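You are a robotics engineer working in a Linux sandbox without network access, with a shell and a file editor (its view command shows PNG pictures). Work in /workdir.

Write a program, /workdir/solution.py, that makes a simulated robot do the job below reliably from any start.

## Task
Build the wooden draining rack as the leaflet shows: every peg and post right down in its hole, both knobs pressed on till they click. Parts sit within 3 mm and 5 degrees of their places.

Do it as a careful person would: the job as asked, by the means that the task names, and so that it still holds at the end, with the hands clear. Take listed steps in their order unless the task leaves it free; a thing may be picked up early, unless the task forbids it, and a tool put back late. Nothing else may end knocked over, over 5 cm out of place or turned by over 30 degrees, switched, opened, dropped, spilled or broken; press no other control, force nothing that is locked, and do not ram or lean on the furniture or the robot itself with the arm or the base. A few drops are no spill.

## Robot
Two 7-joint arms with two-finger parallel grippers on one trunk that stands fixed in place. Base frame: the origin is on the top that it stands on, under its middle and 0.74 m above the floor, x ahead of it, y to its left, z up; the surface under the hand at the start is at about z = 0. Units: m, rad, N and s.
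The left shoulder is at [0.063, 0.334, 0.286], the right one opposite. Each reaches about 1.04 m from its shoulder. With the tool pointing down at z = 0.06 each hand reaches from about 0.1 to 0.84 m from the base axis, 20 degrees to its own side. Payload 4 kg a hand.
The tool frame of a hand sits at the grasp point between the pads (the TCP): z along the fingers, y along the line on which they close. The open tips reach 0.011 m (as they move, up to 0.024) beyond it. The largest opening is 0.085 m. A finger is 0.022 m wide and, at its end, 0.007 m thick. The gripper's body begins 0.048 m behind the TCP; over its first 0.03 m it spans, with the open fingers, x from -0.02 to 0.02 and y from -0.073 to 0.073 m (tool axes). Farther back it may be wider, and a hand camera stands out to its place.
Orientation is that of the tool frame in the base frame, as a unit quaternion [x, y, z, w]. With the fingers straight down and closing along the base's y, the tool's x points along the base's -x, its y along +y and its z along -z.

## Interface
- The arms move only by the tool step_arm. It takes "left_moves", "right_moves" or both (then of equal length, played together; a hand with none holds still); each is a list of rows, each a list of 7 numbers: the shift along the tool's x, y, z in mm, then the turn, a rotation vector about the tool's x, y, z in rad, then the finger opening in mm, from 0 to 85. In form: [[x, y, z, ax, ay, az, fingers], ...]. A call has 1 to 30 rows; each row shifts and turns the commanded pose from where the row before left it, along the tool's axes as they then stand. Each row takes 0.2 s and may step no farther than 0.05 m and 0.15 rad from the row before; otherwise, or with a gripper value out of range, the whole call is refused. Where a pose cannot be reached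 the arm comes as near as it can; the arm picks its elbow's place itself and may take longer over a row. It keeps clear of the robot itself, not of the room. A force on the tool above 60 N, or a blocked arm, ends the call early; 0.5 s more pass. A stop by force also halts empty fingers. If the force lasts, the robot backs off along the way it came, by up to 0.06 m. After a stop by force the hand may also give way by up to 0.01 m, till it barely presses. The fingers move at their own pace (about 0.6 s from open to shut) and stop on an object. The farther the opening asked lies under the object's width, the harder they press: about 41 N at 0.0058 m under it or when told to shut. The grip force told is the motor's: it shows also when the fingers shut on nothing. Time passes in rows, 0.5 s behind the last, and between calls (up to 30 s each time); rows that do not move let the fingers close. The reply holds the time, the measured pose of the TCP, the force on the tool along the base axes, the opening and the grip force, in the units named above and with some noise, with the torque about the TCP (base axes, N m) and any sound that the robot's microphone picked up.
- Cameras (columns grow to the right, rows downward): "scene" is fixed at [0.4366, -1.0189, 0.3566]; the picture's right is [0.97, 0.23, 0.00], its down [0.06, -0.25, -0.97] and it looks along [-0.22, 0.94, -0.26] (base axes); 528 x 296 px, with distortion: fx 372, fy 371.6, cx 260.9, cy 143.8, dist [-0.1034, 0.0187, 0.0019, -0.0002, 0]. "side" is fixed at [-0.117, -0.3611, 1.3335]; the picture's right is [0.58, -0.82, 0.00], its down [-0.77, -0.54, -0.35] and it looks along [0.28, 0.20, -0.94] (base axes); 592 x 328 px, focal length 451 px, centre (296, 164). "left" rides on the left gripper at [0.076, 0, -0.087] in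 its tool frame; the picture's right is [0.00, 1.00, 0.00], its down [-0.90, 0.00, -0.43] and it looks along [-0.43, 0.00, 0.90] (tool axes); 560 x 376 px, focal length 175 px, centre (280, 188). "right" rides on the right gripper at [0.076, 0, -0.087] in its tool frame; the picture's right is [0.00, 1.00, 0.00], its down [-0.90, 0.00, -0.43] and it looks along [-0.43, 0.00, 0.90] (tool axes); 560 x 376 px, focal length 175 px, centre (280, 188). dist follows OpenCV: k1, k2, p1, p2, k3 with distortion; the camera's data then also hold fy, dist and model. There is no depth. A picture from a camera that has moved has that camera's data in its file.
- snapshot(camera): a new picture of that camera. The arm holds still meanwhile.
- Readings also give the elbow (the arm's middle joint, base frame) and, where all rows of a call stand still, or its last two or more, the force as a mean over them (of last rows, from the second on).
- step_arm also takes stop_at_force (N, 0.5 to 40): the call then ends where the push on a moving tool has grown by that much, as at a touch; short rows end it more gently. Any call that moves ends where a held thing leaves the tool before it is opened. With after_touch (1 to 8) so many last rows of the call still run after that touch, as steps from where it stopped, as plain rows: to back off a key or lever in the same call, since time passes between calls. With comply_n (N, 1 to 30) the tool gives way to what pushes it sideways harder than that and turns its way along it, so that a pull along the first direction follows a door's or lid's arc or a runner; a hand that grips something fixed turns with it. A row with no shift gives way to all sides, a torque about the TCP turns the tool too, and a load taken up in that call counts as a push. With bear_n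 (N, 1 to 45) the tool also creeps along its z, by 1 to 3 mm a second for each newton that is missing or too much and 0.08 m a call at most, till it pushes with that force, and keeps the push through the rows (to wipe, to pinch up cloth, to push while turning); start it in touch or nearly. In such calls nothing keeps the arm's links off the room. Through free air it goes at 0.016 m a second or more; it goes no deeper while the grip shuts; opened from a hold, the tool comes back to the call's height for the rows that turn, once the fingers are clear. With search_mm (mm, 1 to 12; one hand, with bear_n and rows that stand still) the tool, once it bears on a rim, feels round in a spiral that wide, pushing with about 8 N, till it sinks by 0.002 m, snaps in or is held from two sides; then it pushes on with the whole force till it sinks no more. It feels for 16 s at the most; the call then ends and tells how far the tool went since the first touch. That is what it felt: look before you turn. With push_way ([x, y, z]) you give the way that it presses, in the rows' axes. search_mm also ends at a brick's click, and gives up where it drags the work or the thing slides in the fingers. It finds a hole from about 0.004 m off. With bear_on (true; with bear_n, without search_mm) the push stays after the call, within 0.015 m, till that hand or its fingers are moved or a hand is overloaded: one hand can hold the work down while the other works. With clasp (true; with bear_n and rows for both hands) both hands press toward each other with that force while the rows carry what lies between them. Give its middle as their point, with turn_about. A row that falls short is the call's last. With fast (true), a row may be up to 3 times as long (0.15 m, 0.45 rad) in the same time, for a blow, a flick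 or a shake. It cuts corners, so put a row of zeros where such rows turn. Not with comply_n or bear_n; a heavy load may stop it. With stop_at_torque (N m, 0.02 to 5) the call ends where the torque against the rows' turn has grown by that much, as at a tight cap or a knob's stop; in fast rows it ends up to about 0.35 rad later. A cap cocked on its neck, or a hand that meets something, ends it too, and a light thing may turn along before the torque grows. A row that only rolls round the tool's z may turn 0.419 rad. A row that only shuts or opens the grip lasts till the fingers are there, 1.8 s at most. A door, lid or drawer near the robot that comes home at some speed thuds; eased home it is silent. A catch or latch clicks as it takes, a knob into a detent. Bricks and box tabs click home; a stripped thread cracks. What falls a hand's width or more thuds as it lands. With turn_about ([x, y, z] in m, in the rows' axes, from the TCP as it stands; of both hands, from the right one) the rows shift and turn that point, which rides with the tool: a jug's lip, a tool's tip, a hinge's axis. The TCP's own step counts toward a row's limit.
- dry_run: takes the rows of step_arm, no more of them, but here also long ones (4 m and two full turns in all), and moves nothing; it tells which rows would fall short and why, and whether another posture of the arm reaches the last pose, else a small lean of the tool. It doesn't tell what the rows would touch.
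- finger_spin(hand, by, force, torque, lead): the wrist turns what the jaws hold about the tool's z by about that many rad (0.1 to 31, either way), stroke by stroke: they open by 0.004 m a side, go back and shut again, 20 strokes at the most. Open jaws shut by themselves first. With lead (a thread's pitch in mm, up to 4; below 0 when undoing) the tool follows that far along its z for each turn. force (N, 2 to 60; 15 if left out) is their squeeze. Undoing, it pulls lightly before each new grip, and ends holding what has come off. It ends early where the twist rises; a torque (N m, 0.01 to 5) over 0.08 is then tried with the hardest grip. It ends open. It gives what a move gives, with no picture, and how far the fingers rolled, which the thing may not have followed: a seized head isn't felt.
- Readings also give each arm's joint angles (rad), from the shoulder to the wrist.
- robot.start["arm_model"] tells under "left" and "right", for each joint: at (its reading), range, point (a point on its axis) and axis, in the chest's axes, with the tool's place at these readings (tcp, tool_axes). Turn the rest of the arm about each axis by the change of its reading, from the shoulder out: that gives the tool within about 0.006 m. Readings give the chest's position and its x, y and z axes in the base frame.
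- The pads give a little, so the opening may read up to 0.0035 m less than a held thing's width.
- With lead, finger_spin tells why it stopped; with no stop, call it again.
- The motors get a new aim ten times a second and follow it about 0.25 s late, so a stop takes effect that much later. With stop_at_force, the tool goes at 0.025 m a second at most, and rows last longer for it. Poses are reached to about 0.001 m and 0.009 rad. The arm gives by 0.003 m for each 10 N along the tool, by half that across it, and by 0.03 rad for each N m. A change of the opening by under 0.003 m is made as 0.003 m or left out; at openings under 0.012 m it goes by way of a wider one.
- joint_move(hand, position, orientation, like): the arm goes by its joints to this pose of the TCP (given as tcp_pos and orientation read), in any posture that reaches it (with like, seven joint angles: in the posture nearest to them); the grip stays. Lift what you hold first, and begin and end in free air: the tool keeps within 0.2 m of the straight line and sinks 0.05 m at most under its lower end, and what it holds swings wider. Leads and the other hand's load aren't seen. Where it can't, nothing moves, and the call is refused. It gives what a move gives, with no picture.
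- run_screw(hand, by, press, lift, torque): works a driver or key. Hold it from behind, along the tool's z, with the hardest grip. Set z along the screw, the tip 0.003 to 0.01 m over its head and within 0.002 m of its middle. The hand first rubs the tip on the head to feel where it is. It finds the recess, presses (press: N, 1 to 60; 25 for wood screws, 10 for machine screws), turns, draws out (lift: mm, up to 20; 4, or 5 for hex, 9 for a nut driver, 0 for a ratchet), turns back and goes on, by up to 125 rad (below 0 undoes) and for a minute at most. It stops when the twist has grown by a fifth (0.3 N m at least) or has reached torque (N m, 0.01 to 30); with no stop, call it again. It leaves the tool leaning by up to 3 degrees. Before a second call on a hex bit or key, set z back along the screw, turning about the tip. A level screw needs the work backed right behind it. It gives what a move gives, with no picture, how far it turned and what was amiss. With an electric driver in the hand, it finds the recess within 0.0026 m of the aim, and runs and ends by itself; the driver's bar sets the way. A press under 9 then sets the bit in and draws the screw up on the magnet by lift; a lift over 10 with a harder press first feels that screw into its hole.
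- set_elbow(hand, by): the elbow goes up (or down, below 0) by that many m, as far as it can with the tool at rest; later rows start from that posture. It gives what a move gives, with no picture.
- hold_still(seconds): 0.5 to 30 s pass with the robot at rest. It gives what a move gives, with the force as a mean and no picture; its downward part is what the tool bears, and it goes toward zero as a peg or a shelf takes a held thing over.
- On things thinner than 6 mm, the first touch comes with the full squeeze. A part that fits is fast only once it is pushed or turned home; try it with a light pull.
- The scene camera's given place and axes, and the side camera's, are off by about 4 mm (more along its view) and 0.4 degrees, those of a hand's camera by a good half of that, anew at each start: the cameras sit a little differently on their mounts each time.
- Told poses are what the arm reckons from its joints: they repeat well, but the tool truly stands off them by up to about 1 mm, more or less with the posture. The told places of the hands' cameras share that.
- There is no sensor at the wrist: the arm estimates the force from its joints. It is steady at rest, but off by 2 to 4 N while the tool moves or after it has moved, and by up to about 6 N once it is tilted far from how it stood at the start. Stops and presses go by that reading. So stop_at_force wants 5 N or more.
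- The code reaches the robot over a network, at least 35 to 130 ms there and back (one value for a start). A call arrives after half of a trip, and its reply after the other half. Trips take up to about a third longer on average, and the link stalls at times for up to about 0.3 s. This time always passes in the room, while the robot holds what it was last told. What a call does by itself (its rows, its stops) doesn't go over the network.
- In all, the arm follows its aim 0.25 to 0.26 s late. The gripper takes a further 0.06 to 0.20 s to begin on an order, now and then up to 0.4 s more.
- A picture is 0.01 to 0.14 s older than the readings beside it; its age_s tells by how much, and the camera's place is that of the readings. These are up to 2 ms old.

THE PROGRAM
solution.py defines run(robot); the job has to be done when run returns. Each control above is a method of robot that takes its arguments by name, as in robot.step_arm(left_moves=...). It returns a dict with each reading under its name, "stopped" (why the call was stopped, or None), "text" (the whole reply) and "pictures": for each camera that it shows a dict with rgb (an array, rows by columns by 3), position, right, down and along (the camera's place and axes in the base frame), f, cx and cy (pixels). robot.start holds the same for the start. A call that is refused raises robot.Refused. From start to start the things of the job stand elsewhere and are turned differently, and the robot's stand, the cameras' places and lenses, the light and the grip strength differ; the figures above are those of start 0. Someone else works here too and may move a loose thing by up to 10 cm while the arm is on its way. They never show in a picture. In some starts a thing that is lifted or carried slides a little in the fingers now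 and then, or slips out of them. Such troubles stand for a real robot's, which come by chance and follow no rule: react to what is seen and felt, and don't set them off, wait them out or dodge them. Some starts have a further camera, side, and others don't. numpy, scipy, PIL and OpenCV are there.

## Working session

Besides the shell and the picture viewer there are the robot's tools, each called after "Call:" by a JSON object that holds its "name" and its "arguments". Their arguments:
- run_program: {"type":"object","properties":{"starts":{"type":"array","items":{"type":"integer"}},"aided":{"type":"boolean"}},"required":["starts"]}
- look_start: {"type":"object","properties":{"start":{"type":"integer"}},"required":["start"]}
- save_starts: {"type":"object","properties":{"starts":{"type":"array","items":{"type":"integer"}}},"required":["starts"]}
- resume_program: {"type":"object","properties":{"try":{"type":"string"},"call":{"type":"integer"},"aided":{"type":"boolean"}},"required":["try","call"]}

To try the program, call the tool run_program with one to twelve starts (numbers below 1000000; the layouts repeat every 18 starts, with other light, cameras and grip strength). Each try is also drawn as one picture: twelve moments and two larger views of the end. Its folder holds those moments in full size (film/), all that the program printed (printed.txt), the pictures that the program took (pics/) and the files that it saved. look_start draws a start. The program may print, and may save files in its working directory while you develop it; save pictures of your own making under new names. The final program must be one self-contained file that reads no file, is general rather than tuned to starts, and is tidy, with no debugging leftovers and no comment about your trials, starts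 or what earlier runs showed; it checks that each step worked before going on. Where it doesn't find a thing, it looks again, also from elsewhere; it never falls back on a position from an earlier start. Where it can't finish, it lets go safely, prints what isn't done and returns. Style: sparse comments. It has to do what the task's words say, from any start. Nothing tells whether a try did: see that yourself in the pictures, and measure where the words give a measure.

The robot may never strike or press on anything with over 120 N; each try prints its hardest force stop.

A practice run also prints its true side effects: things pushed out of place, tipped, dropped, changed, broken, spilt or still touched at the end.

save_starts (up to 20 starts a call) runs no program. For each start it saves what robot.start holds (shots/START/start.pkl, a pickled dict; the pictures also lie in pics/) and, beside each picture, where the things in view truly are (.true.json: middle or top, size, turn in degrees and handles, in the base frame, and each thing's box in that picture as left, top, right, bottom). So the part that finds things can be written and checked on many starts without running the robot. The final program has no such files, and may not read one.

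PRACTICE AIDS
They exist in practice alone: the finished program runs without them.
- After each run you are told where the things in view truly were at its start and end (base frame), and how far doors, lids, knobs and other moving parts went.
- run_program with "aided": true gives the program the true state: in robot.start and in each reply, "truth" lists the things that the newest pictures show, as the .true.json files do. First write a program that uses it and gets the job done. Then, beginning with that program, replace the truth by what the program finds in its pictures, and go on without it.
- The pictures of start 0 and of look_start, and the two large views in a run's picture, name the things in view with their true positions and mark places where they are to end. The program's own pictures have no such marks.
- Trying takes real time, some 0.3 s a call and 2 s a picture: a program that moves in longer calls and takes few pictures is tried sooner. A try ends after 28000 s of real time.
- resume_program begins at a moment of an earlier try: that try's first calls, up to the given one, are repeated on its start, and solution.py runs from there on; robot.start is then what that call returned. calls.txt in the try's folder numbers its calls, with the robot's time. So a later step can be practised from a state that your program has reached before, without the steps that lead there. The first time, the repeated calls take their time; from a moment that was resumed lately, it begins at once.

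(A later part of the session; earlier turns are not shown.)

```bash
cd /workdir && cat src/e_move.py src/f_tidy.py
```

```text
# ---------------------------------------------------------------- getting about and looking round

OUTLOOKS = [[(0.30, 0.42, 0.36, 0, 0.15), (0.30, 0.15, 0.36, 0, 0.15),
             (0.30, 0.02, 0.36, -1.57, 0), (0.33, 0.22, 0.36, -2.9, 0)],
            [(0.22, 0.56, 0.36, 1.2, 0), (0.40, 0.30, 0.38, 0, 0), (0.24, 0.10, 0.34, -2.6, 0)]]


class Mover:
    """The two arms at the bench; one works while the other waits at the side."""

    def __init__(self, robot):
        self.arms = [Arm(robot, name) for name in ('right', 'left')]
        self.bench = Bench(self.arms)
        self.active = None

    def held(self):
        return [arm.load for arm in self.arms if arm.load]

    def way(self, arm, goal, opening=0.0, then=()):
        """A path to the goal that the arm can follow and go on from, or None. The other arm makes room."""
        if self.active not in (None, arm):
            self.park(self.active)
        relief, opening = self.bench.relief(arm.load), max(opening, arm.opening, arm.gap)
        paths = relief.routes(arm, arm.pose, goal, opening, arm.cargo())
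        return next((p for p in paths if arm.can(dense([*p, *then]))), None)

    def fly(self, arm, path, opening=None, watch=None, detours=2):
        """Follows the path; comes down gently, and only if the watched part is still in its place."""
        self.active = arm
        aloft = np.argmax(norm((path - path[-1]) * (1, 1, 0, 1, 1)) < 1e-6) + 1
        if not arm.follow(path[:aloft], opening):
            path = self.way(arm, path[-1]) if detours and not arm.stopped else None
            if path is None:
                raise Trouble('the %s arm was held up' % arm.name)
            return self.fly(arm, path, opening, watch, detours - 1)
        if watch:
            self.sight(arm, watch)
        if arm.tcp[2] > path[-1, 2] + 0.003:
            self.creep(arm, path[-1], 12)

    def creep(self, arm, pose, force=8):
        """Goes straight to the pose's place, which should be free."""
        if arm.shift(pose[:3] - arm.tcp, stop_at_force=force):
            raise Trouble('the %s hand met something' % arm.name)

    def sight(self, arm, part):
        view = arm.look()
        if not self.bench.sight(view, part):
            raise Trouble('the %s is not where it was' % part.kind.name, part)
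        return view

    def travel(self, arm, goal, opening=None):
        """Goes to the goal if it can, and tells whether it did."""
        path = self.way(arm, np.array(goal, float), opening or 0.0)
        if path is not None:
            self.fly(arm, path, opening)
        return path is not None

    def park(self, arm):
        rest = np.r_[arm.shoulder[:2] + (0.12, 0.31 * arm.side), 0.40, 1.2 * arm.side, 0.0]
        self.active = arm
        if not self.travel(arm, rest):
            arm.follow([raised(arm.pose, max(0.38 - arm.tcp[2], 0))])
            if arm.tcp[2] < 0.27 or not arm.swing(rest):
                raise Trouble('the %s arm cannot get out of the way' % arm.name)
        self.active = None

    def stances(self, arm, relief, opening, offset, tilt, target, psi=None, count=2, cargo=NOTHING, mark=None):
        """The best few hand poses, unlike each other, that put a point of the tool frame at the target.

        The cargo, in the tool frame, needs room too; the mark should be in the camera's view.
        """
        bearing, axes = arm.bearing(np.r_[target, 0, 0]), frame(0.0, tilt)
        psi = bearing + (np.arange(-3.1, 3.11, 0.1) if psi is None else wrap(np.asarray(psi) - bearing))
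        poses = np.c_[np.tile(target, (len(psi), 1)), psi, np.full(len(psi), tilt)]
        poses[:, :3] = spread(-(axes @ offset)[None], poses)[:, 0]
        cost = (np.maximum(arm.strain(poses), arm.strain(raised(poses, 0.05))) + 0.1 * abs(psi - bearing)
                + relief.crowding(spread(np.vstack([relief.hand(opening, tilt), cargo @ axes.T]), poses)))
        if mark is not None:
            line = mark + np.linspace(0.15, 1, 18)[:, None] * (spread((axes @ CAMERA)[None], poses) - mark)
            cost += 9 * (relief.overlap(line, 0.004) > 0)
        best = []
        while len(best) < count and cost.min() < 100:
            k = cost.argmin()
            best.append((cost[k], poses[k]))
            cost[abs(psi - psi[k]) < 0.8] = np.inf
        return best

    def circle(self, arm, point, aside, height):
        """Views of a point from three sides."""
        relief, opening = self.bench.relief(arm.load), None if arm.load else 0.085
        bearing, views = arm.bearing(np.r_[point, 0, 0]), []
        for psi in bearing + np.array([2.0, 0.0, -2.0]) * np.copysign(1, arm.pose[3] - bearing):
            pose = np.r_[point[:2] + aside * heading(psi), height, psi, 0.0]
            pose[0] = max(pose[0], 0.22 if height > 0.2 else 0.1)
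            out = arm.wrist(pose)[:2]
            pose[:2] += out / norm(out) * max(0.29 - norm(out), 0)
            hand = np.vstack([relief.hand(0.085, 0.0), arm.cargo() @ frame(0.0).T])
            pose = raised(pose, max(relief.overlap(spread(hand, pose[None]), 0.022)[0], 0))
            if self.travel(arm, pose, opening):
                views.append(arm.look().without(self.held(), 3))
        return views

    def peer(self, point, aside, height):
        """Such views, by the arm that is best placed for them and if need be by the other too."""
        views = []
        for arm in sorted(self.arms, key=lambda a: a.strain(np.r_[point[:2], height, a.bearing(np.r_[point, 0, 0]), 0])
                          + 4 * (a is not self.active) - 200 * bool(a.load)):
            if len(views) < 3 - bool(self.held()):
                views += self.circle(arm, point, aside, height)
        return views

    def overlook(self, poses):
        """Each arm's views from these places, which are given for the left one."""
        views = {arm: [] for arm in self.arms}
        for arm in sorted(self.arms, key=lambda a: a is not self.active):
            for pose in poses:
                if self.travel(arm, np.multiply(pose, (1, arm.side, 1, arm.side, 1))):
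                    views[arm].append(arm.look().without(self.held(), 3))
        return views

    def prepare(self):
        """Finds the parts, and the error of each hand's camera on its mount."""
        bench, views = self.bench, {arm: [] for arm in self.arms}
        for arm in self.arms:
            arm.follow([raised(arm.pose, max(0.38 - arm.tcp[2], 0))], 0.085)
        for arm in sorted(self.arms, key=lambda a: -a.side * a.tcp[1]):
            self.park(arm)
        for poses in OUTLOOKS:
            views = {arm: views[arm] + more for arm, more in self.overlook(poses).items()}
            every = sum(views.values(), [])
            missed = bench.find_all(every, [])
            if not missed:
                break
        else:
            raise Trouble('cannot find the ' + ' and the '.join(p.kind.name for p in missed))
        bench.map_clutter(every)
        for arm in self.arms[::-1]:
            close = self.circle(arm, bench.base.origin, 0.0, 0.22)
            arm.mount, pose, error = calibrate(close, bench.base.pose, arm.mount)
            note('cal', arm.name, arm.mount * 1000, pose, error)
            bench.base.put(pose)
            views[arm] += close
            for view in views[arm]:
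                view.remount(arm.mount)
        bench.find_all(every, [])
        bench.map_clutter(sum(views.values(), []))

    def seek(self, part, doubted, seats):
        """Finds a part that may have been moved or have fallen: from near its last place, then from elsewhere."""
        bench, known = self.bench, self.bench.others(part, *doubted)
        if part not in bench.base.riders + bench.holder.riders:
            part.origin = part.origin - UP * (part.at(part.kind.corners)[:, 2].min())
        views = self.peer(part.middle, 0.06, 0.27)
        for poses, reach in zip([[], *OUTLOOKS], (0.35, 0.6, 1.0)):
            views += sum(self.overlook(poses).values(), [])
            if part in (bench.base, bench.holder):
                if bench.stayed(views, part) or bench.find(views, part, [p for p in known if p not in part.riders]):
                    return
                continue
            loose = [p for p in known if p not in (bench.base, bench.holder)]
            for _ in range(2):
                if not bench.hunt(views, part, loose, reach, seats):
                    break
                views += self.peer(part.middle, 0.04, part.top + 0.05)
                if bench.hunt(bench.nearest(views, part.middle)[:6], part, loose, 0.07, seats):
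                    return
        raise Lost('cannot find the %s' % part.kind.name)


# ---------------------------------------------------------------- putting right what has fallen

def settings(kind, corners, up):
    """How a part, given in the tool frame, can be set on the table: quarter turns from upright, tilt, TCP height."""
    for quarters in {BAR: (0,), PEG: (0, 2, 1, -1)}.get(kind, (0, 1, -1)):
        tilt = wrap(np.arctan2(-up[0], -up[2]) + quarters * np.pi / 2)
        height = -(corners @ frame(0.0, tilt)[2]).min()
        if -1.1 < tilt < 0.85 and height > gripper_depth(kind.width, tilt):
            yield quarters, tilt, height


def way_out(nooks, sky, pose, opening, cargo):
    """A pose open to the sky that a straight, clear move from this one leads to, or None."""
    axes, back = frame(0.0, pose[4]), -pointing(pose[3], pose[4])
    hand = nooks.hand(opening, pose[4])
    for way in (UP, back, lift(back, 0.05)):
        for distance in np.arange(0.012, 0.17, 0.012):
            out = pose + [*(distance * way / norm(way)), 0, 0]
            points = spread(np.vstack([hand, cargo @ axes.T]) if distance > 0.02 else hand, out[None])
            if nooks.overlap(points, 0.002)[0] > 0:
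                break
            if distance > 0.02 and sky.overlap(points, 0.004)[0] < 0:
                return out


class Tidier(Mover):
    def grip(self, arm, part, opening):
        """Shuts the fingers on the part, which they draw into their middle."""
        arm.grip(0.0)
        if abs(arm.gap - part.kind.width + 0.001) > 0.003:
            arm.grip(opening)
            raise Trouble('the %s is not between the fingers' % part.kind.name, part)
        for stand in (self.bench.base, self.bench.holder):
            stand.riders = [p for p in stand.riders if p is not part]
        part.origin = part.origin - arm.axes[:, 1] * (arm.axes[:, 1] @ (part.middle - arm.tcp))
        arm.carry(part)

    def holds(self, part):
        """Clear grasps of a part that lies anyhow, after which it can be set down; the best come first."""
        kind, options = part.kind, []
        yaw = np.arctan2(-part.axes[0, 1], part.axes[1, 1])
        psi = yaw + (np.arange(24) * np.pi / 12 if part.lean < 0.05 and kind is not BAR else np.array([0, np.pi]))
        points = [(u, 0, kind.grip) for u in (0, -0.06, 0.06, -0.12, 0.12)] if kind is BAR else \
            [(0, 0, z) for z in {KNOB: [0.013], POT: [0.075, 0.048]}.get(kind, [kind.grip, 0.048, 0.011])]
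        pinch = kind.pinch if kind in (KNOB, POT, BAR) else 0.016
        for rank, point in enumerate(part.at(points)):
            level = self.bench.level(point)
            nooks = self.bench.nooks(part, level)
            for tilt in np.arange(-1.05, 0.61, 0.15):
                rise = level + 0.001 + gripper_depth(kind.width, tilt) - pinch * np.cos(tilt) - point[2]
                if rise > 0.008:
                    continue
                for arm, opening in itertools.product(self.arms, (kind.opening, kind.width + 0.008)):
                    for cost, pose in self.stances(arm, nooks, opening, pinch * UP, tilt, point + max(rise, 0) * UP, psi, 3):
                        corners, cloud = ((part.at(p) - pose[:3]) @ frame(*pose[3:]) for p in (kind.corners, kind.cloud))
                        ways = [q % 2 for q, _, _ in settings(kind, corners, part.axes[:, 2] @ frame(*pose[3:]))]
                        palm = cloud[:, 2] < np.where(abs(cloud[:, 0]) < 0.026, -0.044, -0.075)
                        if cost < 30 and ways and not palm.any():
                            cost += 9 * min(ways) + 0.3 * rank + abs(tilt) + 200 * (kind.opening - opening)
                            options.append((cost + (arm is not self.active), arm, opening, pose, nooks))
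        return sorted(options, key=lambda o: o[0])

    def take(self, part):
        """Picks up a part that lies anyhow, and returns the arm, or None if no hand gets at it."""
        sky, refusals = self.bench.relief(part), 0
        for cost, arm, opening, pose, nooks in self.holds(part)[:80]:
            out = way_out(nooks, sky, pose, opening, (part.at(part.kind.probes) - pose[:3]) @ frame(*pose[3:]))
            if out is None or refusals > 12:
                continue
            note('take', part.kind.name, cost, arm.name, opening, pose, out)
            path = self.way(arm, out, opening, [pose])
            refusals += path is None
            if path is not None:
                self.fly(arm, path, opening)
                if arm.shift(pose[:3] - arm.tcp, 0.01, stop_at_force=8) and norm(arm.tcp - pose[:3]) > 0.004:
                    arm.shift(out[:3] - arm.tcp)
                    raise Trouble('the hand met something on its way to the %s' % part.kind.name, part)
                self.grip(arm, part, opening)
                arm.shift(0.002 * UP)
                arm.shift(out[:3] + 0.002 * UP - arm.tcp, 0.01, stop_at_force=20)
                return arm

    def set_down(self, arm):
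        """Sets the held part on a free spot: upright if its grip allows, else laid so that it can be stood up next."""
        part, relief, options = arm.load, self.bench.relief(arm.load), []
        kind, corners = part.kind, part.kind.corners @ arm.hold[1].T + arm.hold[0]
        middle = arm.hold[1] @ kind.middle + arm.hold[0]
        for (quarters, tilt, height), (room, xy) in itertools.product(settings(kind, corners, arm.hold[1][:, 2]),
                                                                      self.bench.free_spots(part)):
            target, headings = lift(xy, height + middle @ frame(0.0, tilt)[2]), [(0.0, None)]
            if quarters % 2:
                nexts = self.stances(arm, relief, kind.opening, 0.016 * UP, -0.9, target + 0.005 * UP)
                headings = [(12 + cost, [pose[3] + np.pi * (quarters > 0)]) for cost, pose in nexts]
            for extra, psi in headings:
                options += [(cost + extra - 60 * room, pose) for cost, pose in
                            self.stances(arm, relief, kind.loose, middle, tilt, target, psi, 2, arm.cargo()) if cost < 30]
        for cost, pose in sorted(options, key=lambda o: o[0])[:20]:
            note('set', kind.name, cost, pose)
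            path = self.way(arm, raised(pose, 0.015), then=[pose])
            if path is not None:
                self.fly(arm, path)
                return self.let_go(arm)
        raise Trouble('there is no place to set the %s down' % kind.name)

    def let_go(self, arm):
        """Lowers the held part till something bears it, and lets go."""
        part = arm.load
        arm.shift(-(part.at(part.kind.corners)[:, 2].min() + 0.006) * UP, 0.002, stop_at_force=6)
        arm.carry(None)
        arm.grip(part.kind.loose)
        arm.shift(max(part.top + 0.04 - arm.tcp[2], 0.02) * UP, 0.015)

    def shoves(self, part, level, nooks):
        """Pushes that bring the part into the open, as start and stroke of the fingertips; the best come first."""
        spine, cloud, room = part.at(part.kind.probes), part.at(part.kind.cloud), self.bench.room(part, level)
        yaw = np.arctan2(*(spine[-1] - spine[0])[1::-1])
        on_edge, options = part.kind is BAR and part.lean > 1, []
        for way in lift(heading(yaw + np.pi / 4 * np.array([2, 6] if on_edge else [0, 4, 2, 6, 1, 3, 5, 7])), 0.0):
            across = np.cross(UP, way)
            behind = ((cloud - part.middle) @ way)[abs((cloud - part.middle) @ across) < 0.015].min() - 0.019
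            for stroke in (0.03,) if on_edge else (0.03, 0.06, 0.1, 0.15):
                if nooks.overlap(np.vstack([spine + s * way for s in np.arange(0.012, stroke + 0.01, 0.006)]), 0.002) > 0:
                    break
                gain = min(room[FINE.index(spine + stroke * way)].max(), 0.05) - 0.1 * stroke - 1e-5 * len(options)
                for aside in (0.0, -0.006, 0.006):
                    start = lift(part.middle + behind * way + aside * across, level + (0.018 if on_edge else 0.002))
                    options.append((gain, start, (stroke + 0.01) * way))
        return [o[1:] for o in sorted(options, key=lambda o: -o[0])]

    def shove(self, part):
        level = self.bench.level(part.middle)
        nooks, sky = self.bench.nooks(part, level), self.bench.relief(part)
        for start, stroke in self.shoves(part, level, nooks):
            psi, options = np.arctan2(stroke[1], stroke[0]) + np.arange(8) * np.pi / 4, []
            for arm, tilt in itertools.product(self.arms, (0.0, 0.3, -0.3, 0.6, -0.6, -0.9)):
                tip = finger_reach(0.0) * UP
                point = start + (gripper_depth(0.0, tilt) - tip[2] * np.cos(tilt)) * UP
                options += [(cost + 2 * abs(tilt) + (arm is not self.active), arm, pose)
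                            for cost, pose in self.stances(arm, nooks, 0.0, tip, tilt, point, psi, 4) if cost < 30]
            for cost, arm, pose in sorted(options, key=lambda o: o[0]):
                lane = pose + np.linspace(0, 1, 12)[:, None] * np.r_[stroke, 0, 0]
                if nooks.overlap(spread(nooks.hand(0.0, pose[4]), lane), 0.002).max() > 0:
                    continue
                out = way_out(nooks, sky, pose, 0.0, NOTHING)
                path = None if out is None else self.way(arm, out, then=[pose, lane[-1]])
                if path is not None:
                    note('shove', part.kind.name, cost, arm.name, pose, stroke)
                    self.fly(arm, path, 0.0)
                    arm.shift(pose[:3] - arm.tcp, 0.01, stop_at_force=8)
                    if norm(arm.tcp - pose[:3]) < 0.004:
                        arm.shift(stroke, 0.01, stop_at_force=10)
                        part.origin = part.origin + lift(arm.tcp - pose[:3], 0.0)
                        arm.shift(pose[:3] + 0.002 * UP - arm.tcp, 0.01, stop_at_force=12)
                    arm.shift(out[:3] - arm.tcp, 0.01, stop_at_force=12)
                    return
        raise Lost('no hand gets at the %s' % part.kind.name)

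    def tidy(self, part):
        """One step toward having the part stand free on the table. Returns the part that it moved."""
        bench = self.bench
        spine = part.at(part.kind.probes)
        near = {p: norm(spine[:, :2] - p.origin[:2]).min() - part.kind.width / 2 for p in bench.rods
                if p.kind is PEG and p is not part and p.lean < 0.05}
        blockers = sorted([p for p in near if near[p] < 0.05], key=near.get)
        if any(p in bench.base.riders for p in blockers):
            blockers = [p for p in bench.base.riders if p.kind is PEG][-1:]
        for thing in [part] + blockers:
            arm = self.take(thing)
            if arm:
                self.set_down(arm)
                return thing
        self.shove(part)
        return part
```

```bash
cd /workdir && cat src/g_job.py dbg.py x3.py ed.py
```

```text
# ---------------------------------------------------------------- the job

TILTS = {PEG: (0.15, 0.3, 0.0, 0.45, -0.15, 0.6), POST: (0.0, 0.15, 0.3, -0.15, 0.45),
         KNOB: (0.0, 0.15, -0.15, 0.3, -0.3, 0.45, -0.45, 0.6, -0.6, 0.7, -0.7),
         POT: (0.0, 0.15, -0.15, 0.3, -0.3, 0.45, 0.6), BAR: (-0.3, -0.45)}
POKES = [(0, 0)] * 2 + [r * heading(a + 580 * r) for r in (0.0018, 0.0036) for a in (0, 2.1, 4.2)]


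def foot_in_hand(kind, tilt, along):
    """Where a part's foot lies in the tool frame when it is held upright, this far along from its middle."""
    low = (finger_reach(kind.width) - kind.pinch) * np.cos(tilt) + 0.011 * abs(np.sin(tilt))
    return kind.pinch * UP - np.array([along, 0, max(kind.grip, low + 0.003)]) @ frame(0.0, tilt)


def over_rim(foot):
    return lift(foot, max(foot[2], BASE[2]) + HOVER)


@dataclasses.dataclass
class Grasp:
    cost: float
    arm: Arm
    opening: float
    pick: np.ndarray
    put: np.ndarray


class Job(Tidier):
    def __init__(self, robot):
        super().__init__(robot)
        knob_level = RAIL_LEVEL + RAIL[2]
        self.steps = ([(POST, self.plug, lift(hole, HOLE_FLOOR)) for hole in POST_HOLES]
                      + [(BAR, self.fit_rail, lift(np.mean(POST_HOLES, 0), RAIL_LEVEL))]
                      + [(KNOB, self.fit_knob, lift(hole, knob_level)) for hole in POST_HOLES]
                      + [(PEG, self.plug, lift(hole, HOLE_FLOOR)) for hole in PEG_HOLES]
                      + [(POT, self.plug, lift(POT_HOLE, HOLE_FLOOR))])
        self.doubted = []

    # ---- picking up

    def grasps(self, part, seat):
        """Ways to bring the part's foot to the seat."""
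        kind, relief, options = part.kind, self.bench.relief(part), []
        for arm, (rank, tilt), along in itertools.product(self.arms, enumerate(TILTS[kind]),
                                                          (0.012, 0.045) if kind is BAR else (0.0,)):
            offset = foot_in_hand(kind, tilt, along)
            puts = self.stances(arm, relief, kind.loose, offset, tilt, seat, self.headings(part, self.bench.base),
                                mark=over_rim(seat))
            for opening in (kind.opening, kind.width + 0.008):
                picks = self.stances(arm, relief, opening, offset, tilt, part.origin, self.headings(part, part),
                                     mark=over_rim(part.origin))
                extra = 0.35 * rank + 0.7 * (arm is not self.active) + 60 * along + 300 * (kind.opening - opening)
                options += [Grasp(a + b + extra, arm, opening, pick, put) for a, pick in picks for b, put in puts if a < 30]
        return options

    def headings(self, part, stand):
        return stand.pose[2] + np.array([0, np.pi]) if part.kind is BAR else None

    def hover(self, part, pose):
        return raised(pose, part.top + 0.047 - pose[2])

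    def approach(self, part, seat):
        """A grasp with which an arm can take the part to the seat, and the path to above the part."""
        options, relief = self.grasps(part, seat), self.bench.relief(part)
        for _ in range(min(len(options), 30)):
            options.sort(key=lambda o: o.cost)
            grasp = options.pop(0)
            arm, pick, put = grasp.arm, grasp.pick, grasp.put
            note('plan', part.kind.name, grasp.cost, arm.name, grasp.opening, pick, put)
            path = self.way(arm, self.hover(part, pick), grasp.opening, [pick])
            if path is not None:
                cargo = (part.at(part.kind.cloud) - pick[:3]) @ frame(*pick[3:])
                for onward in relief.routes(arm, pick, raised(put, 0.04), part.kind.width, cargo)[:3]:
                    if arm.can(dense([*path, pick, *onward, put])):
                        return grasp, path
            for other in options:
                unlike = norm(other.pick - pick if path is None else other.put - put)
                other.cost += 3 * (other.arm is arm and unlike < 0.35)
        return None, None

    def pick(self, part, seat):
        """Picks up an upright part so that it can go to the seat, and tells whether a hand could."""
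        grasp, path = self.approach(part, seat)
        if grasp is None:
            return False
        arm, pick, before = grasp.arm, grasp.pick, part.pose
        stand = self.bench.holder if part in self.bench.holder.riders else None if part in self.bench.rods else part
        self.fly(arm, path, grasp.opening, stand)
        if stand:
            self.sight(arm, stand)
        swing = wrap(part.pose[2] - before[2])
        pick = np.r_[part.origin[:2] + turn(pick[:2] - before[:2], swing), pick[2], pick[3] + swing, pick[4]]
        arm.follow([np.r_[pick[:2], arm.tcp[2], pick[3:]]])
        if arm.shift(pick[:3] - arm.tcp, stop_at_force=8):
            raise Trouble('the hand met something on its way to the %s' % part.kind.name, stand or part, part)
        self.grip(arm, part, grasp.opening)
        arm.shift(0.025 * UP, 0.01)
        return True

    # ---- putting in

    def deliver(self, arm, spot, height):
        """Carries the held part upright to a height over a spot given in the base's frame."""
        part, base = arm.load, self.bench.base
        offset, up = arm.hold[0], arm.hold[1][:, 2]
        for _, put in self.stances(arm, self.bench.relief(part), part.kind.loose, offset, np.arctan2(-up[0], -up[2]),
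                                   base.at(spot), self.headings(part, base), 5, mark=over_rim(base.at(spot))):
            path = self.way(arm, raised(put, height - spot[2]), then=[put])
            if path is not None:
                return self.fly(arm, path, watch=base)
        raise Trouble('the %s cannot be brought to its place' % part.kind.name, part)

    def nudge(self, arm, target):
        """Brings the foot of the held part to the target, and tells whether it met something on the way."""
        for _ in range(5):
            miss = target - arm.load.origin
            if norm(miss[:2]) < 0.0005 and abs(miss[2]) < 0.002:
                break
            if arm.shift(miss * (1, 1, abs(miss[2]) > 0.002), stop_at_force=8):
                return True
        return False

    def gauge(self, arm, view, *reaches):
        """Corrects where the held part's foot is; a long part is taken to have swung about the pinch."""
        part = arm.load
        near = norm((view.pos - part.origin)[:2])
        view = view.close_up() if part.kind is KNOB else view.without(
            [p for p in self.bench.base.riders if p.kind is BAR or norm((view.pos - p.origin)[:2]) < near])
        for reach in reaches:
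            move, agree = trace(view, part, reach, high=0.025)
            note('   gauge', move * 1000, agree)
            if agree > 0.5:
                if part.kind is not KNOB:
                    swing = np.cross(UP, -move) @ arm.axes[:, 1] / (arm.tcp - part.origin)[2]
                    part.axes = Rotation.from_rotvec(swing * arm.axes[:, 1]).as_matrix() @ part.axes
                part.origin = part.origin + move
                arm.carry(part)
                return

    def lower(self, arm, depth, force, pace=0.004):
        """Lowers the held part's foot to the depth, and tells whether it met something before."""
        return arm.shift((depth - arm.load.origin[2]) * UP, pace, stop_at_force=force)

    def touched(self, arm, level):
        """The held part's foot has met a face at this level, which shows how low it hangs."""
        arm.load.origin = lift(arm.load.origin, level - 0.0005)
        arm.carry(arm.load)

    def release(self, arm, spot):
        """Lets go of the part at its spot on the base, and tells how far above that it seemed to be."""
        part, base = arm.load, self.bench.base
        excess = part.origin[2] - spot[2]
        note('RESULT', part.kind.name, (part.origin - base.at(spot)) * 1000)
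        arm.carry(None)
        part.origin, part.axes = base.at(spot), base.axes
        base.riders.append(part)
        arm.grip(part.kind.loose)
        arm.shift((self.hover(part, arm.pose) - arm.pose)[:3])
        return excess

    def tamp(self, part, force):
        """Presses on a fitted part's top with shut fingers, and tells how much too high that stands."""
        relief, tip = self.bench.relief(part), finger_reach(0.0) * UP
        options = [(cost + 20 * abs(tilt) + (arm is not self.active), arm, pose)
                   for arm, tilt in itertools.product(self.arms, (0.0, 0.15, -0.15, 0.3))
                   for cost, pose in self.stances(arm, relief, 0.0, tip, tilt, lift(part.origin, part.top))]
        for _, arm, pose in sorted(options, key=lambda o: o[0]):
            path = self.way(arm, raised(pose, 0.03), then=[pose])
            if path is not None:
                break
        else:
            raise Trouble('no hand can press on the %s' % part.kind.name)
        self.fly(arm, path, 0.0, self.bench.base)
        self.sight(arm, self.bench.base)
        arm.shift(lift(part.origin, part.top + 0.01) - arm.tcp - arm.axes @ tip, stop_at_force=8)
        if arm.shift((part.top - 0.01 - (arm.tcp + arm.axes @ tip)[2]) * UP, 0.003, stop_at_force=8):
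            arm.press(force, 6)
        excess = (arm.tcp + arm.axes @ tip)[2] - part.top
        note('RESULT tamp', part.kind.name, excess * 1000, 'snap' in arm.heard)
        arm.shift(0.03 * UP)
        return excess

    def enter(self, arm, spot, offset):
        """One try at getting the held part's foot into its hole."""
        part, base, rim = arm.load, self.bench.base, BASE[2]
        self.gauge(arm, self.sight(arm, base), 0.006)
        if self.nudge(arm, base.at(lift(spot, rim + HOVER))):
            self.touched(arm, rim)
            self.nudge(arm, lift(part.origin, rim + HOVER))
        self.gauge(arm, arm.look(), 0.006, 0.015)
        if part.lean > 0.04:
            return False
        self.nudge(arm, base.at(lift(spot[:2] + offset, rim + 0.004)))
        if self.lower(arm, rim - 0.006, 7, 0.002) and part.origin[2] > rim - 0.0015:
            self.touched(arm, rim)
        else:
            self.lower(arm, spot[2] - 0.006, 14)
        note('   lowered', offset, (part.origin - base.at(spot)) * 1000)
        return part.origin[2] < rim - 0.007

    def plug(self, arm, spot):
        part = arm.load
        self.deliver(arm, spot, BASE[2] + SIGHT)
        for offset in POKES:
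            if self.enter(arm, spot, offset):
                break
            arm.shift((BASE[2] + SIGHT - part.origin[2]) * UP, 0.015)
            if part.lean > 0.04:
                self.deliver(arm, spot, BASE[2] + SIGHT)
        else:
            raise Trouble('the %s does not go into its hole' % part.kind.name, part)
        arm.press(20)
        excess = self.release(arm, spot)
        move, agree = trace(self.sight(arm, self.bench.base), part, 0.003, 0.025, 0.06)
        note('   check', move * 1000, agree)
        if abs(excess) > 0.003 and part.kind is not POT and abs(self.tamp(part, 25)) > 0.003:
            self.bench.base.riders.remove(part)
            raise Trouble('the %s is not right down in its hole' % part.kind.name, part)

    def fit_rail(self, arm, spot):
        rail, base = arm.load, self.bench.base
        top = HOLE_FLOOR + POST.height
        self.deliver(arm, spot, top + 0.02)
        for attempt in range(3):
            self.nudge(arm, base.at(lift(spot, top + HOVER) + (0, 0.035, 0)))
            view = self.sight(arm, self.bench.base)
            pose, agree = Shape(RAIL, RAIL_BORES, 0.6, rail.origin[2]).fit(view, rail.pose, 0.005, 0.024)
            note('   rail', (pose - rail.pose) * 1000, agree)
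            if agree > 0.4:
                rail.put(pose)
                arm.carry(rail)
            for _ in range(3):
                swing = wrap(2 * (base.pose[2] - rail.pose[2])) / 2
                if abs(swing) > 0.0015:
                    arm.follow([arm.pose + [0, 0, 0, swing, 0]])
            self.nudge(arm, base.at(lift(spot, top + 0.004)))
            self.lower(arm, spot[2] - 0.012, 12)
            note('   lowered', attempt, (rail.origin - base.at(spot)) * 1000)
            if rail.origin[2] > spot[2] + 0.008:
                arm.press(12, search_mm=4)
            if abs(rail.origin[2] - spot[2]) < 0.008:
                break
            arm.shift((top + HOVER - rail.origin[2]) * UP, 0.01)
        else:
            raise Trouble('the rail does not go onto the posts', rail)
        arm.press(15)
        self.release(arm, spot)
        self.sight(arm, self.bench.base)

    def fit_knob(self, arm, spot):
        knob, top = arm.load, HOLE_FLOOR + POST.height
        self.deliver(arm, spot, top + 0.018)
        for each in self.arms:
            each.heard = ''
        for attempt in range(3):
            self.gauge(arm, self.sight(arm, self.bench.base), 0.005, 0.012)
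            self.nudge(arm, self.bench.base.at(lift(spot, top + 0.003)))
            self.lower(arm, spot[2] - 0.008, 10)
            note('   lowered', attempt, (knob.origin - self.bench.base.at(spot)) * 1000)
            if knob.origin[2] > top - 0.004:
                arm.press(12, search_mm=3)
            if knob.origin[2] < top - 0.004:
                break
            arm.shift((top + 0.018 - knob.origin[2]) * UP)
        else:
            raise Trouble('the knob does not go onto its post', knob)
        arm.press(30, 6)
        self.release(arm, spot)
        self.sight(arm, self.bench.base)
        for force in (38, 45):
            if not any('snap' in a.heard for a in self.arms):
                self.tamp(knob, force)
        if not any('snap' in a.heard for a in self.arms):
            self.bench.base.riders.remove(knob)
            raise Trouble('the knob does not click', knob)

    # ---- the order of work

    def to_do(self):
        base = self.bench.base
        return [s for s in self.steps if not any(norm(p.origin - base.at(s[2])) < 0.005 for p in base.riders)]

    def clear_up_doubt(self, part):
        """Looks for the part afresh; one that is in a hand is set down first."""
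        bench = self.bench
        for arm in self.arms:
            if arm.load is part:
                self.set_down(arm)
        stand = next((s for s in (bench.base, bench.holder) if part in s.riders), None)
        before = part.origin, part.axes
        seats = [bench.base.at(spot) for kind, _, spot in self.to_do()[:1] if kind is part.kind]
        self.seek(part, self.doubted, seats + [part.origin] * bool(stand))
        if stand and norm(part.origin - before[0]) < 0.004 and part.lean < 0.05:
            part.origin, part.axes = before
        elif stand:
            stand.riders.remove(part)
        bench.confirmed.append(part)

    def survey(self):
        """Checks from above where the loose parts are."""
        views = sum(self.overlook(OUTLOOKS[0]).values(), [])
        self.doubted += self.bench.find_all(views, self.held() + self.bench.astray()) + self.bench.astray()
        self.doubted = [p for p in self.doubted if p not in self.held()]

    def advance(self, kind, method, spot):
        """Fits the next part, or does one thing toward that."""
        bench = self.bench
        spare = [p for p in bench.others(*bench.base.riders) if p.kind is kind]
        part = (self.held() + bench.astray() + sorted(spare, key=lambda p: p in bench.holder.riders))[0]
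        if part in self.held() and (part.kind is not kind or part is not self.bound):
            self.doubted.append(part)
        elif part in self.held() or part.kind is kind and part.lean < 0.05 and self.pick(part, bench.base.at(spot)):
            self.bound = part
            method(next(arm for arm in self.arms if arm.load), spot)
            bench.confirmed = []
        else:
            self.bound = None
            self.doubted.append(self.tidy(part))

    def inspect(self):
        bench = self.bench
        views = self.peer(bench.base.origin, 0.08, 0.27)
        bench.stayed(views, bench.base)
        self.doubted += [p for p in bench.base.riders if p not in bench.confirmed and not bench.shows(views, p)]
        return not self.doubted

    def build(self):
        self.prepare()
        self.bound, shaken = None, False
        for _ in range(70):
            try:
                if shaken:
                    self.survey()
                    shaken = False
                while self.doubted:
                    self.clear_up_doubt(self.doubted[0])
                    self.doubted = [p for p in self.doubted if p is not self.doubted[0]]
                if self.to_do():
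                    self.advance(*self.to_do()[0])
                elif self.inspect():
                    return
            except Trouble as trouble:
                print('Looking again:', trouble)
                note('TROUBLE', trouble)
                self.doubted += trouble.parts
                shaken = not trouble.parts
        raise Lost('too much went wrong')

    def withdraw(self):
        for arm in self.arms:
            if arm.load:
                with contextlib.suppress(Trouble):
                    self.set_down(arm)
            if arm.load:
                self.let_go(arm)
        if self.active:
            self.park(self.active)


def run(robot):
    job = Job(robot)
    try:
        job.build()
    except (Lost, Trouble, robot.Refused) as reason:
        left = [kind.name for kind, _, _ in job.to_do()]
        print('Not done (%s). Still to fit: %s.' % (reason, ', '.join(left) or 'nothing, but the last check is missing'))
    with contextlib.suppress(Trouble, robot.Refused):
        job.withdraw()

np.set_printoptions(suppress=True,linewidth=250,precision=3)
import os,time
LOG=open('log.txt','w') if not globals().get('OFFLINE') else None
def _f(x):
    if isinstance(x,(float,np.floating)): return '%.3f'%x
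    if isinstance(x,(tuple,list)): return '('+' '.join(_f(y) for y in x)+')'
    if isinstance(x,np.ndarray) and x.ndim==1: return '['+' '.join(('%.1f' if abs(x).max()>4 else '%.3f')%y for y in x)+']'
    return str(x)
NCALL=[0]
def note(*a):
    s=' '.join(_f(x) for x in a)
    if LOG: LOG.write(s+'\n'); LOG.flush()
    elif globals().get('VERBOSE'): print(s)
def note_move(arm,r,rows,how):
    ex=[l[:150] for l in r['text'].split('\n') if not l.startswith(('left_','right_','chest','clock','truth','left joints','right joints','stopped'))]
    note('     ',arm.name[0],'t%.0f'%r['clock'],len(rows),arm.tcp*1000,'%.3f %.3f'%tuple(arm.pose[3:]),'F%.0f,%.0f,%.0f'%tuple(arm.force),'g%.1f'%(arm.gap*1000),
         ('foot '+_f(arm.load.origin*1000)) if arm.load else '',{k[:6]:v for k,v in how.items() if k!='push_way'} or '',('STOP '+r['stopped'].split(':',1)[-1][:50]) if r['stopped'] else '',ex or '')
_look=Arm.look
def _look2(self):
    v=_look(self); NCALL[0]+=1; v.n=NCALL[0]
    note('    look#%d'%NCALL[0],self.name[0])
    if LOG and 'JOB' in globals():
        import pickle
        B=JOB[0].bench
        with open('state.pkl','ab') as f: pickle.dump(dict(n=NCALL[0],arm=self.name,gap=self.gap,mount=self.mount,load=B.parts.index(self.load) if self.load else None,parts=[(p.origin,p.axes) for p in B.parts]),f)
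    return v
Arm.look=_look2
_init=Job.__init__
def _init2(self,robot):
    _init(self,robot); globals()['JOB']=[self]
Job.__init__=_init2

# practice only: opens the fingers during chosen carries
def _inject(robot):
    seed=int(abs(robot.start['left_tcp_pos'][0])*1e4+abs(robot.start['right_tcp_pos'][1])*1e4)+SALT; rng=np.random.default_rng(seed)
    todo={i for i in range(14) if rng.random()<RATE[min(i,5) if i<13 else 6]}
    note('PLANNED DROPS',sorted(todo))
    deliver,follow=Job.deliver,Arm.follow; armed=[False]
    def deliver2(self,arm,spot,height):
        i=[k for k,s in enumerate(self.steps) if s[2] is spot][0]
        armed[0]=i in todo; todo.discard(i)
        try: return deliver(self,arm,spot,height)
        finally: armed[0]=False
    def follow2(arm,path,opening=None,**how):
        if not(armed[0] and arm.load): return follow(arm,path,opening,**how)
        armed[0]=False; part=arm.load; path=dense([arm.pose,*path]); k=int(len(path)*rng.random()**0.7)
        if k>3: follow(arm,path[:k-3])
        rest=dense([arm.pose,*path[max(k-3,0):k+2]]); rows=arm.rows(rest,0.0)
        for r in rows[-3:]: r[6]=part.kind.width*1000+12
        arm.opening=part.kind.width+0.012
        arm.send(rows,rest[-1,3]); arm.load=None
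        note('DROP',part.kind.name,k,len(path),part.origin)
        arm.unwind(robot.hold_still(seconds=3))
        raise Trouble('the %s was dropped on purpose'%part.kind.name,part)
    Job.deliver,Arm.follow=deliver2,follow2
    seek=Mover.seek; snap=robot.snapshot; T=[]
    class R:
        def __getattr__(s,k): return getattr(robot,k)
        def snapshot(s,**k):
            r=snap(**k); T.extend(r.get('truth') or []); return r
    def seek2(self,part,*a):
        T.clear(); n0=NCALL[0]
        try: seek(self,part,*a)
        finally:
            name={PEG:'plate peg',POST:'rail post',KNOB:'rail knob',POT:'cutlery pot',BAR:'cloth rail'}.get(part.kind)
            known=np.array([p.middle for p in self.bench.parts if p is not part])
            c=[t for t in T if t['name']==name and norm(known-t['centre']).min()>0.008]; t=c[-1] if c else None
            b=self.bench.base.pose
            note('SOUGHT',part.kind.name,'looks %d-%d'%(n0+1,NCALL[0]),'uv',turn(part.middle[:2]-b[:2],-b[2]),'z',part.middle[2],'lean %.0f'%np.degrees(part.lean),t and ('true',t['tilt'],'err',((part.middle-t['centre'])*1000).round().tolist()))
            if t:
                import json
                open('drops.jsonl','a').write(json.dumps(dict(part=self.bench.parts.index(part),at=list(part.middle),looks=list(range(n0+1,NCALL[0]+1)),truth=t))+'\n')
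    Mover.seek=seek2
    return R()
_run=run
def run(robot):
    _run(_inject(robot))
    note('END',[k.name for k,_,_ in JOB[0].to_do()])
SALT=0; RATE=(0.4,0.4,0.4,0.5,0.5,0.3,0.5)
def sub(f,a,b):
    s=open(f).read(); assert a in s,(f,a); open(f,'w').write(s.replace(a,b))
def cut(f,a,b,new):
    s=open(f).read(); i=s.index(a); j=s.index(b,i) if b else len(s); open(f,'w').write(s[:i]+new+s[j:])
G,V,A,B,E=['src/'+x for x in ('a_geom.py','b_vision.py','c_arm.py','d_bench.py','e_move.py')]
F,T,J=['src/'+x for x in ('d_afallen.py','f_tidy.py','g_job.py')]
```

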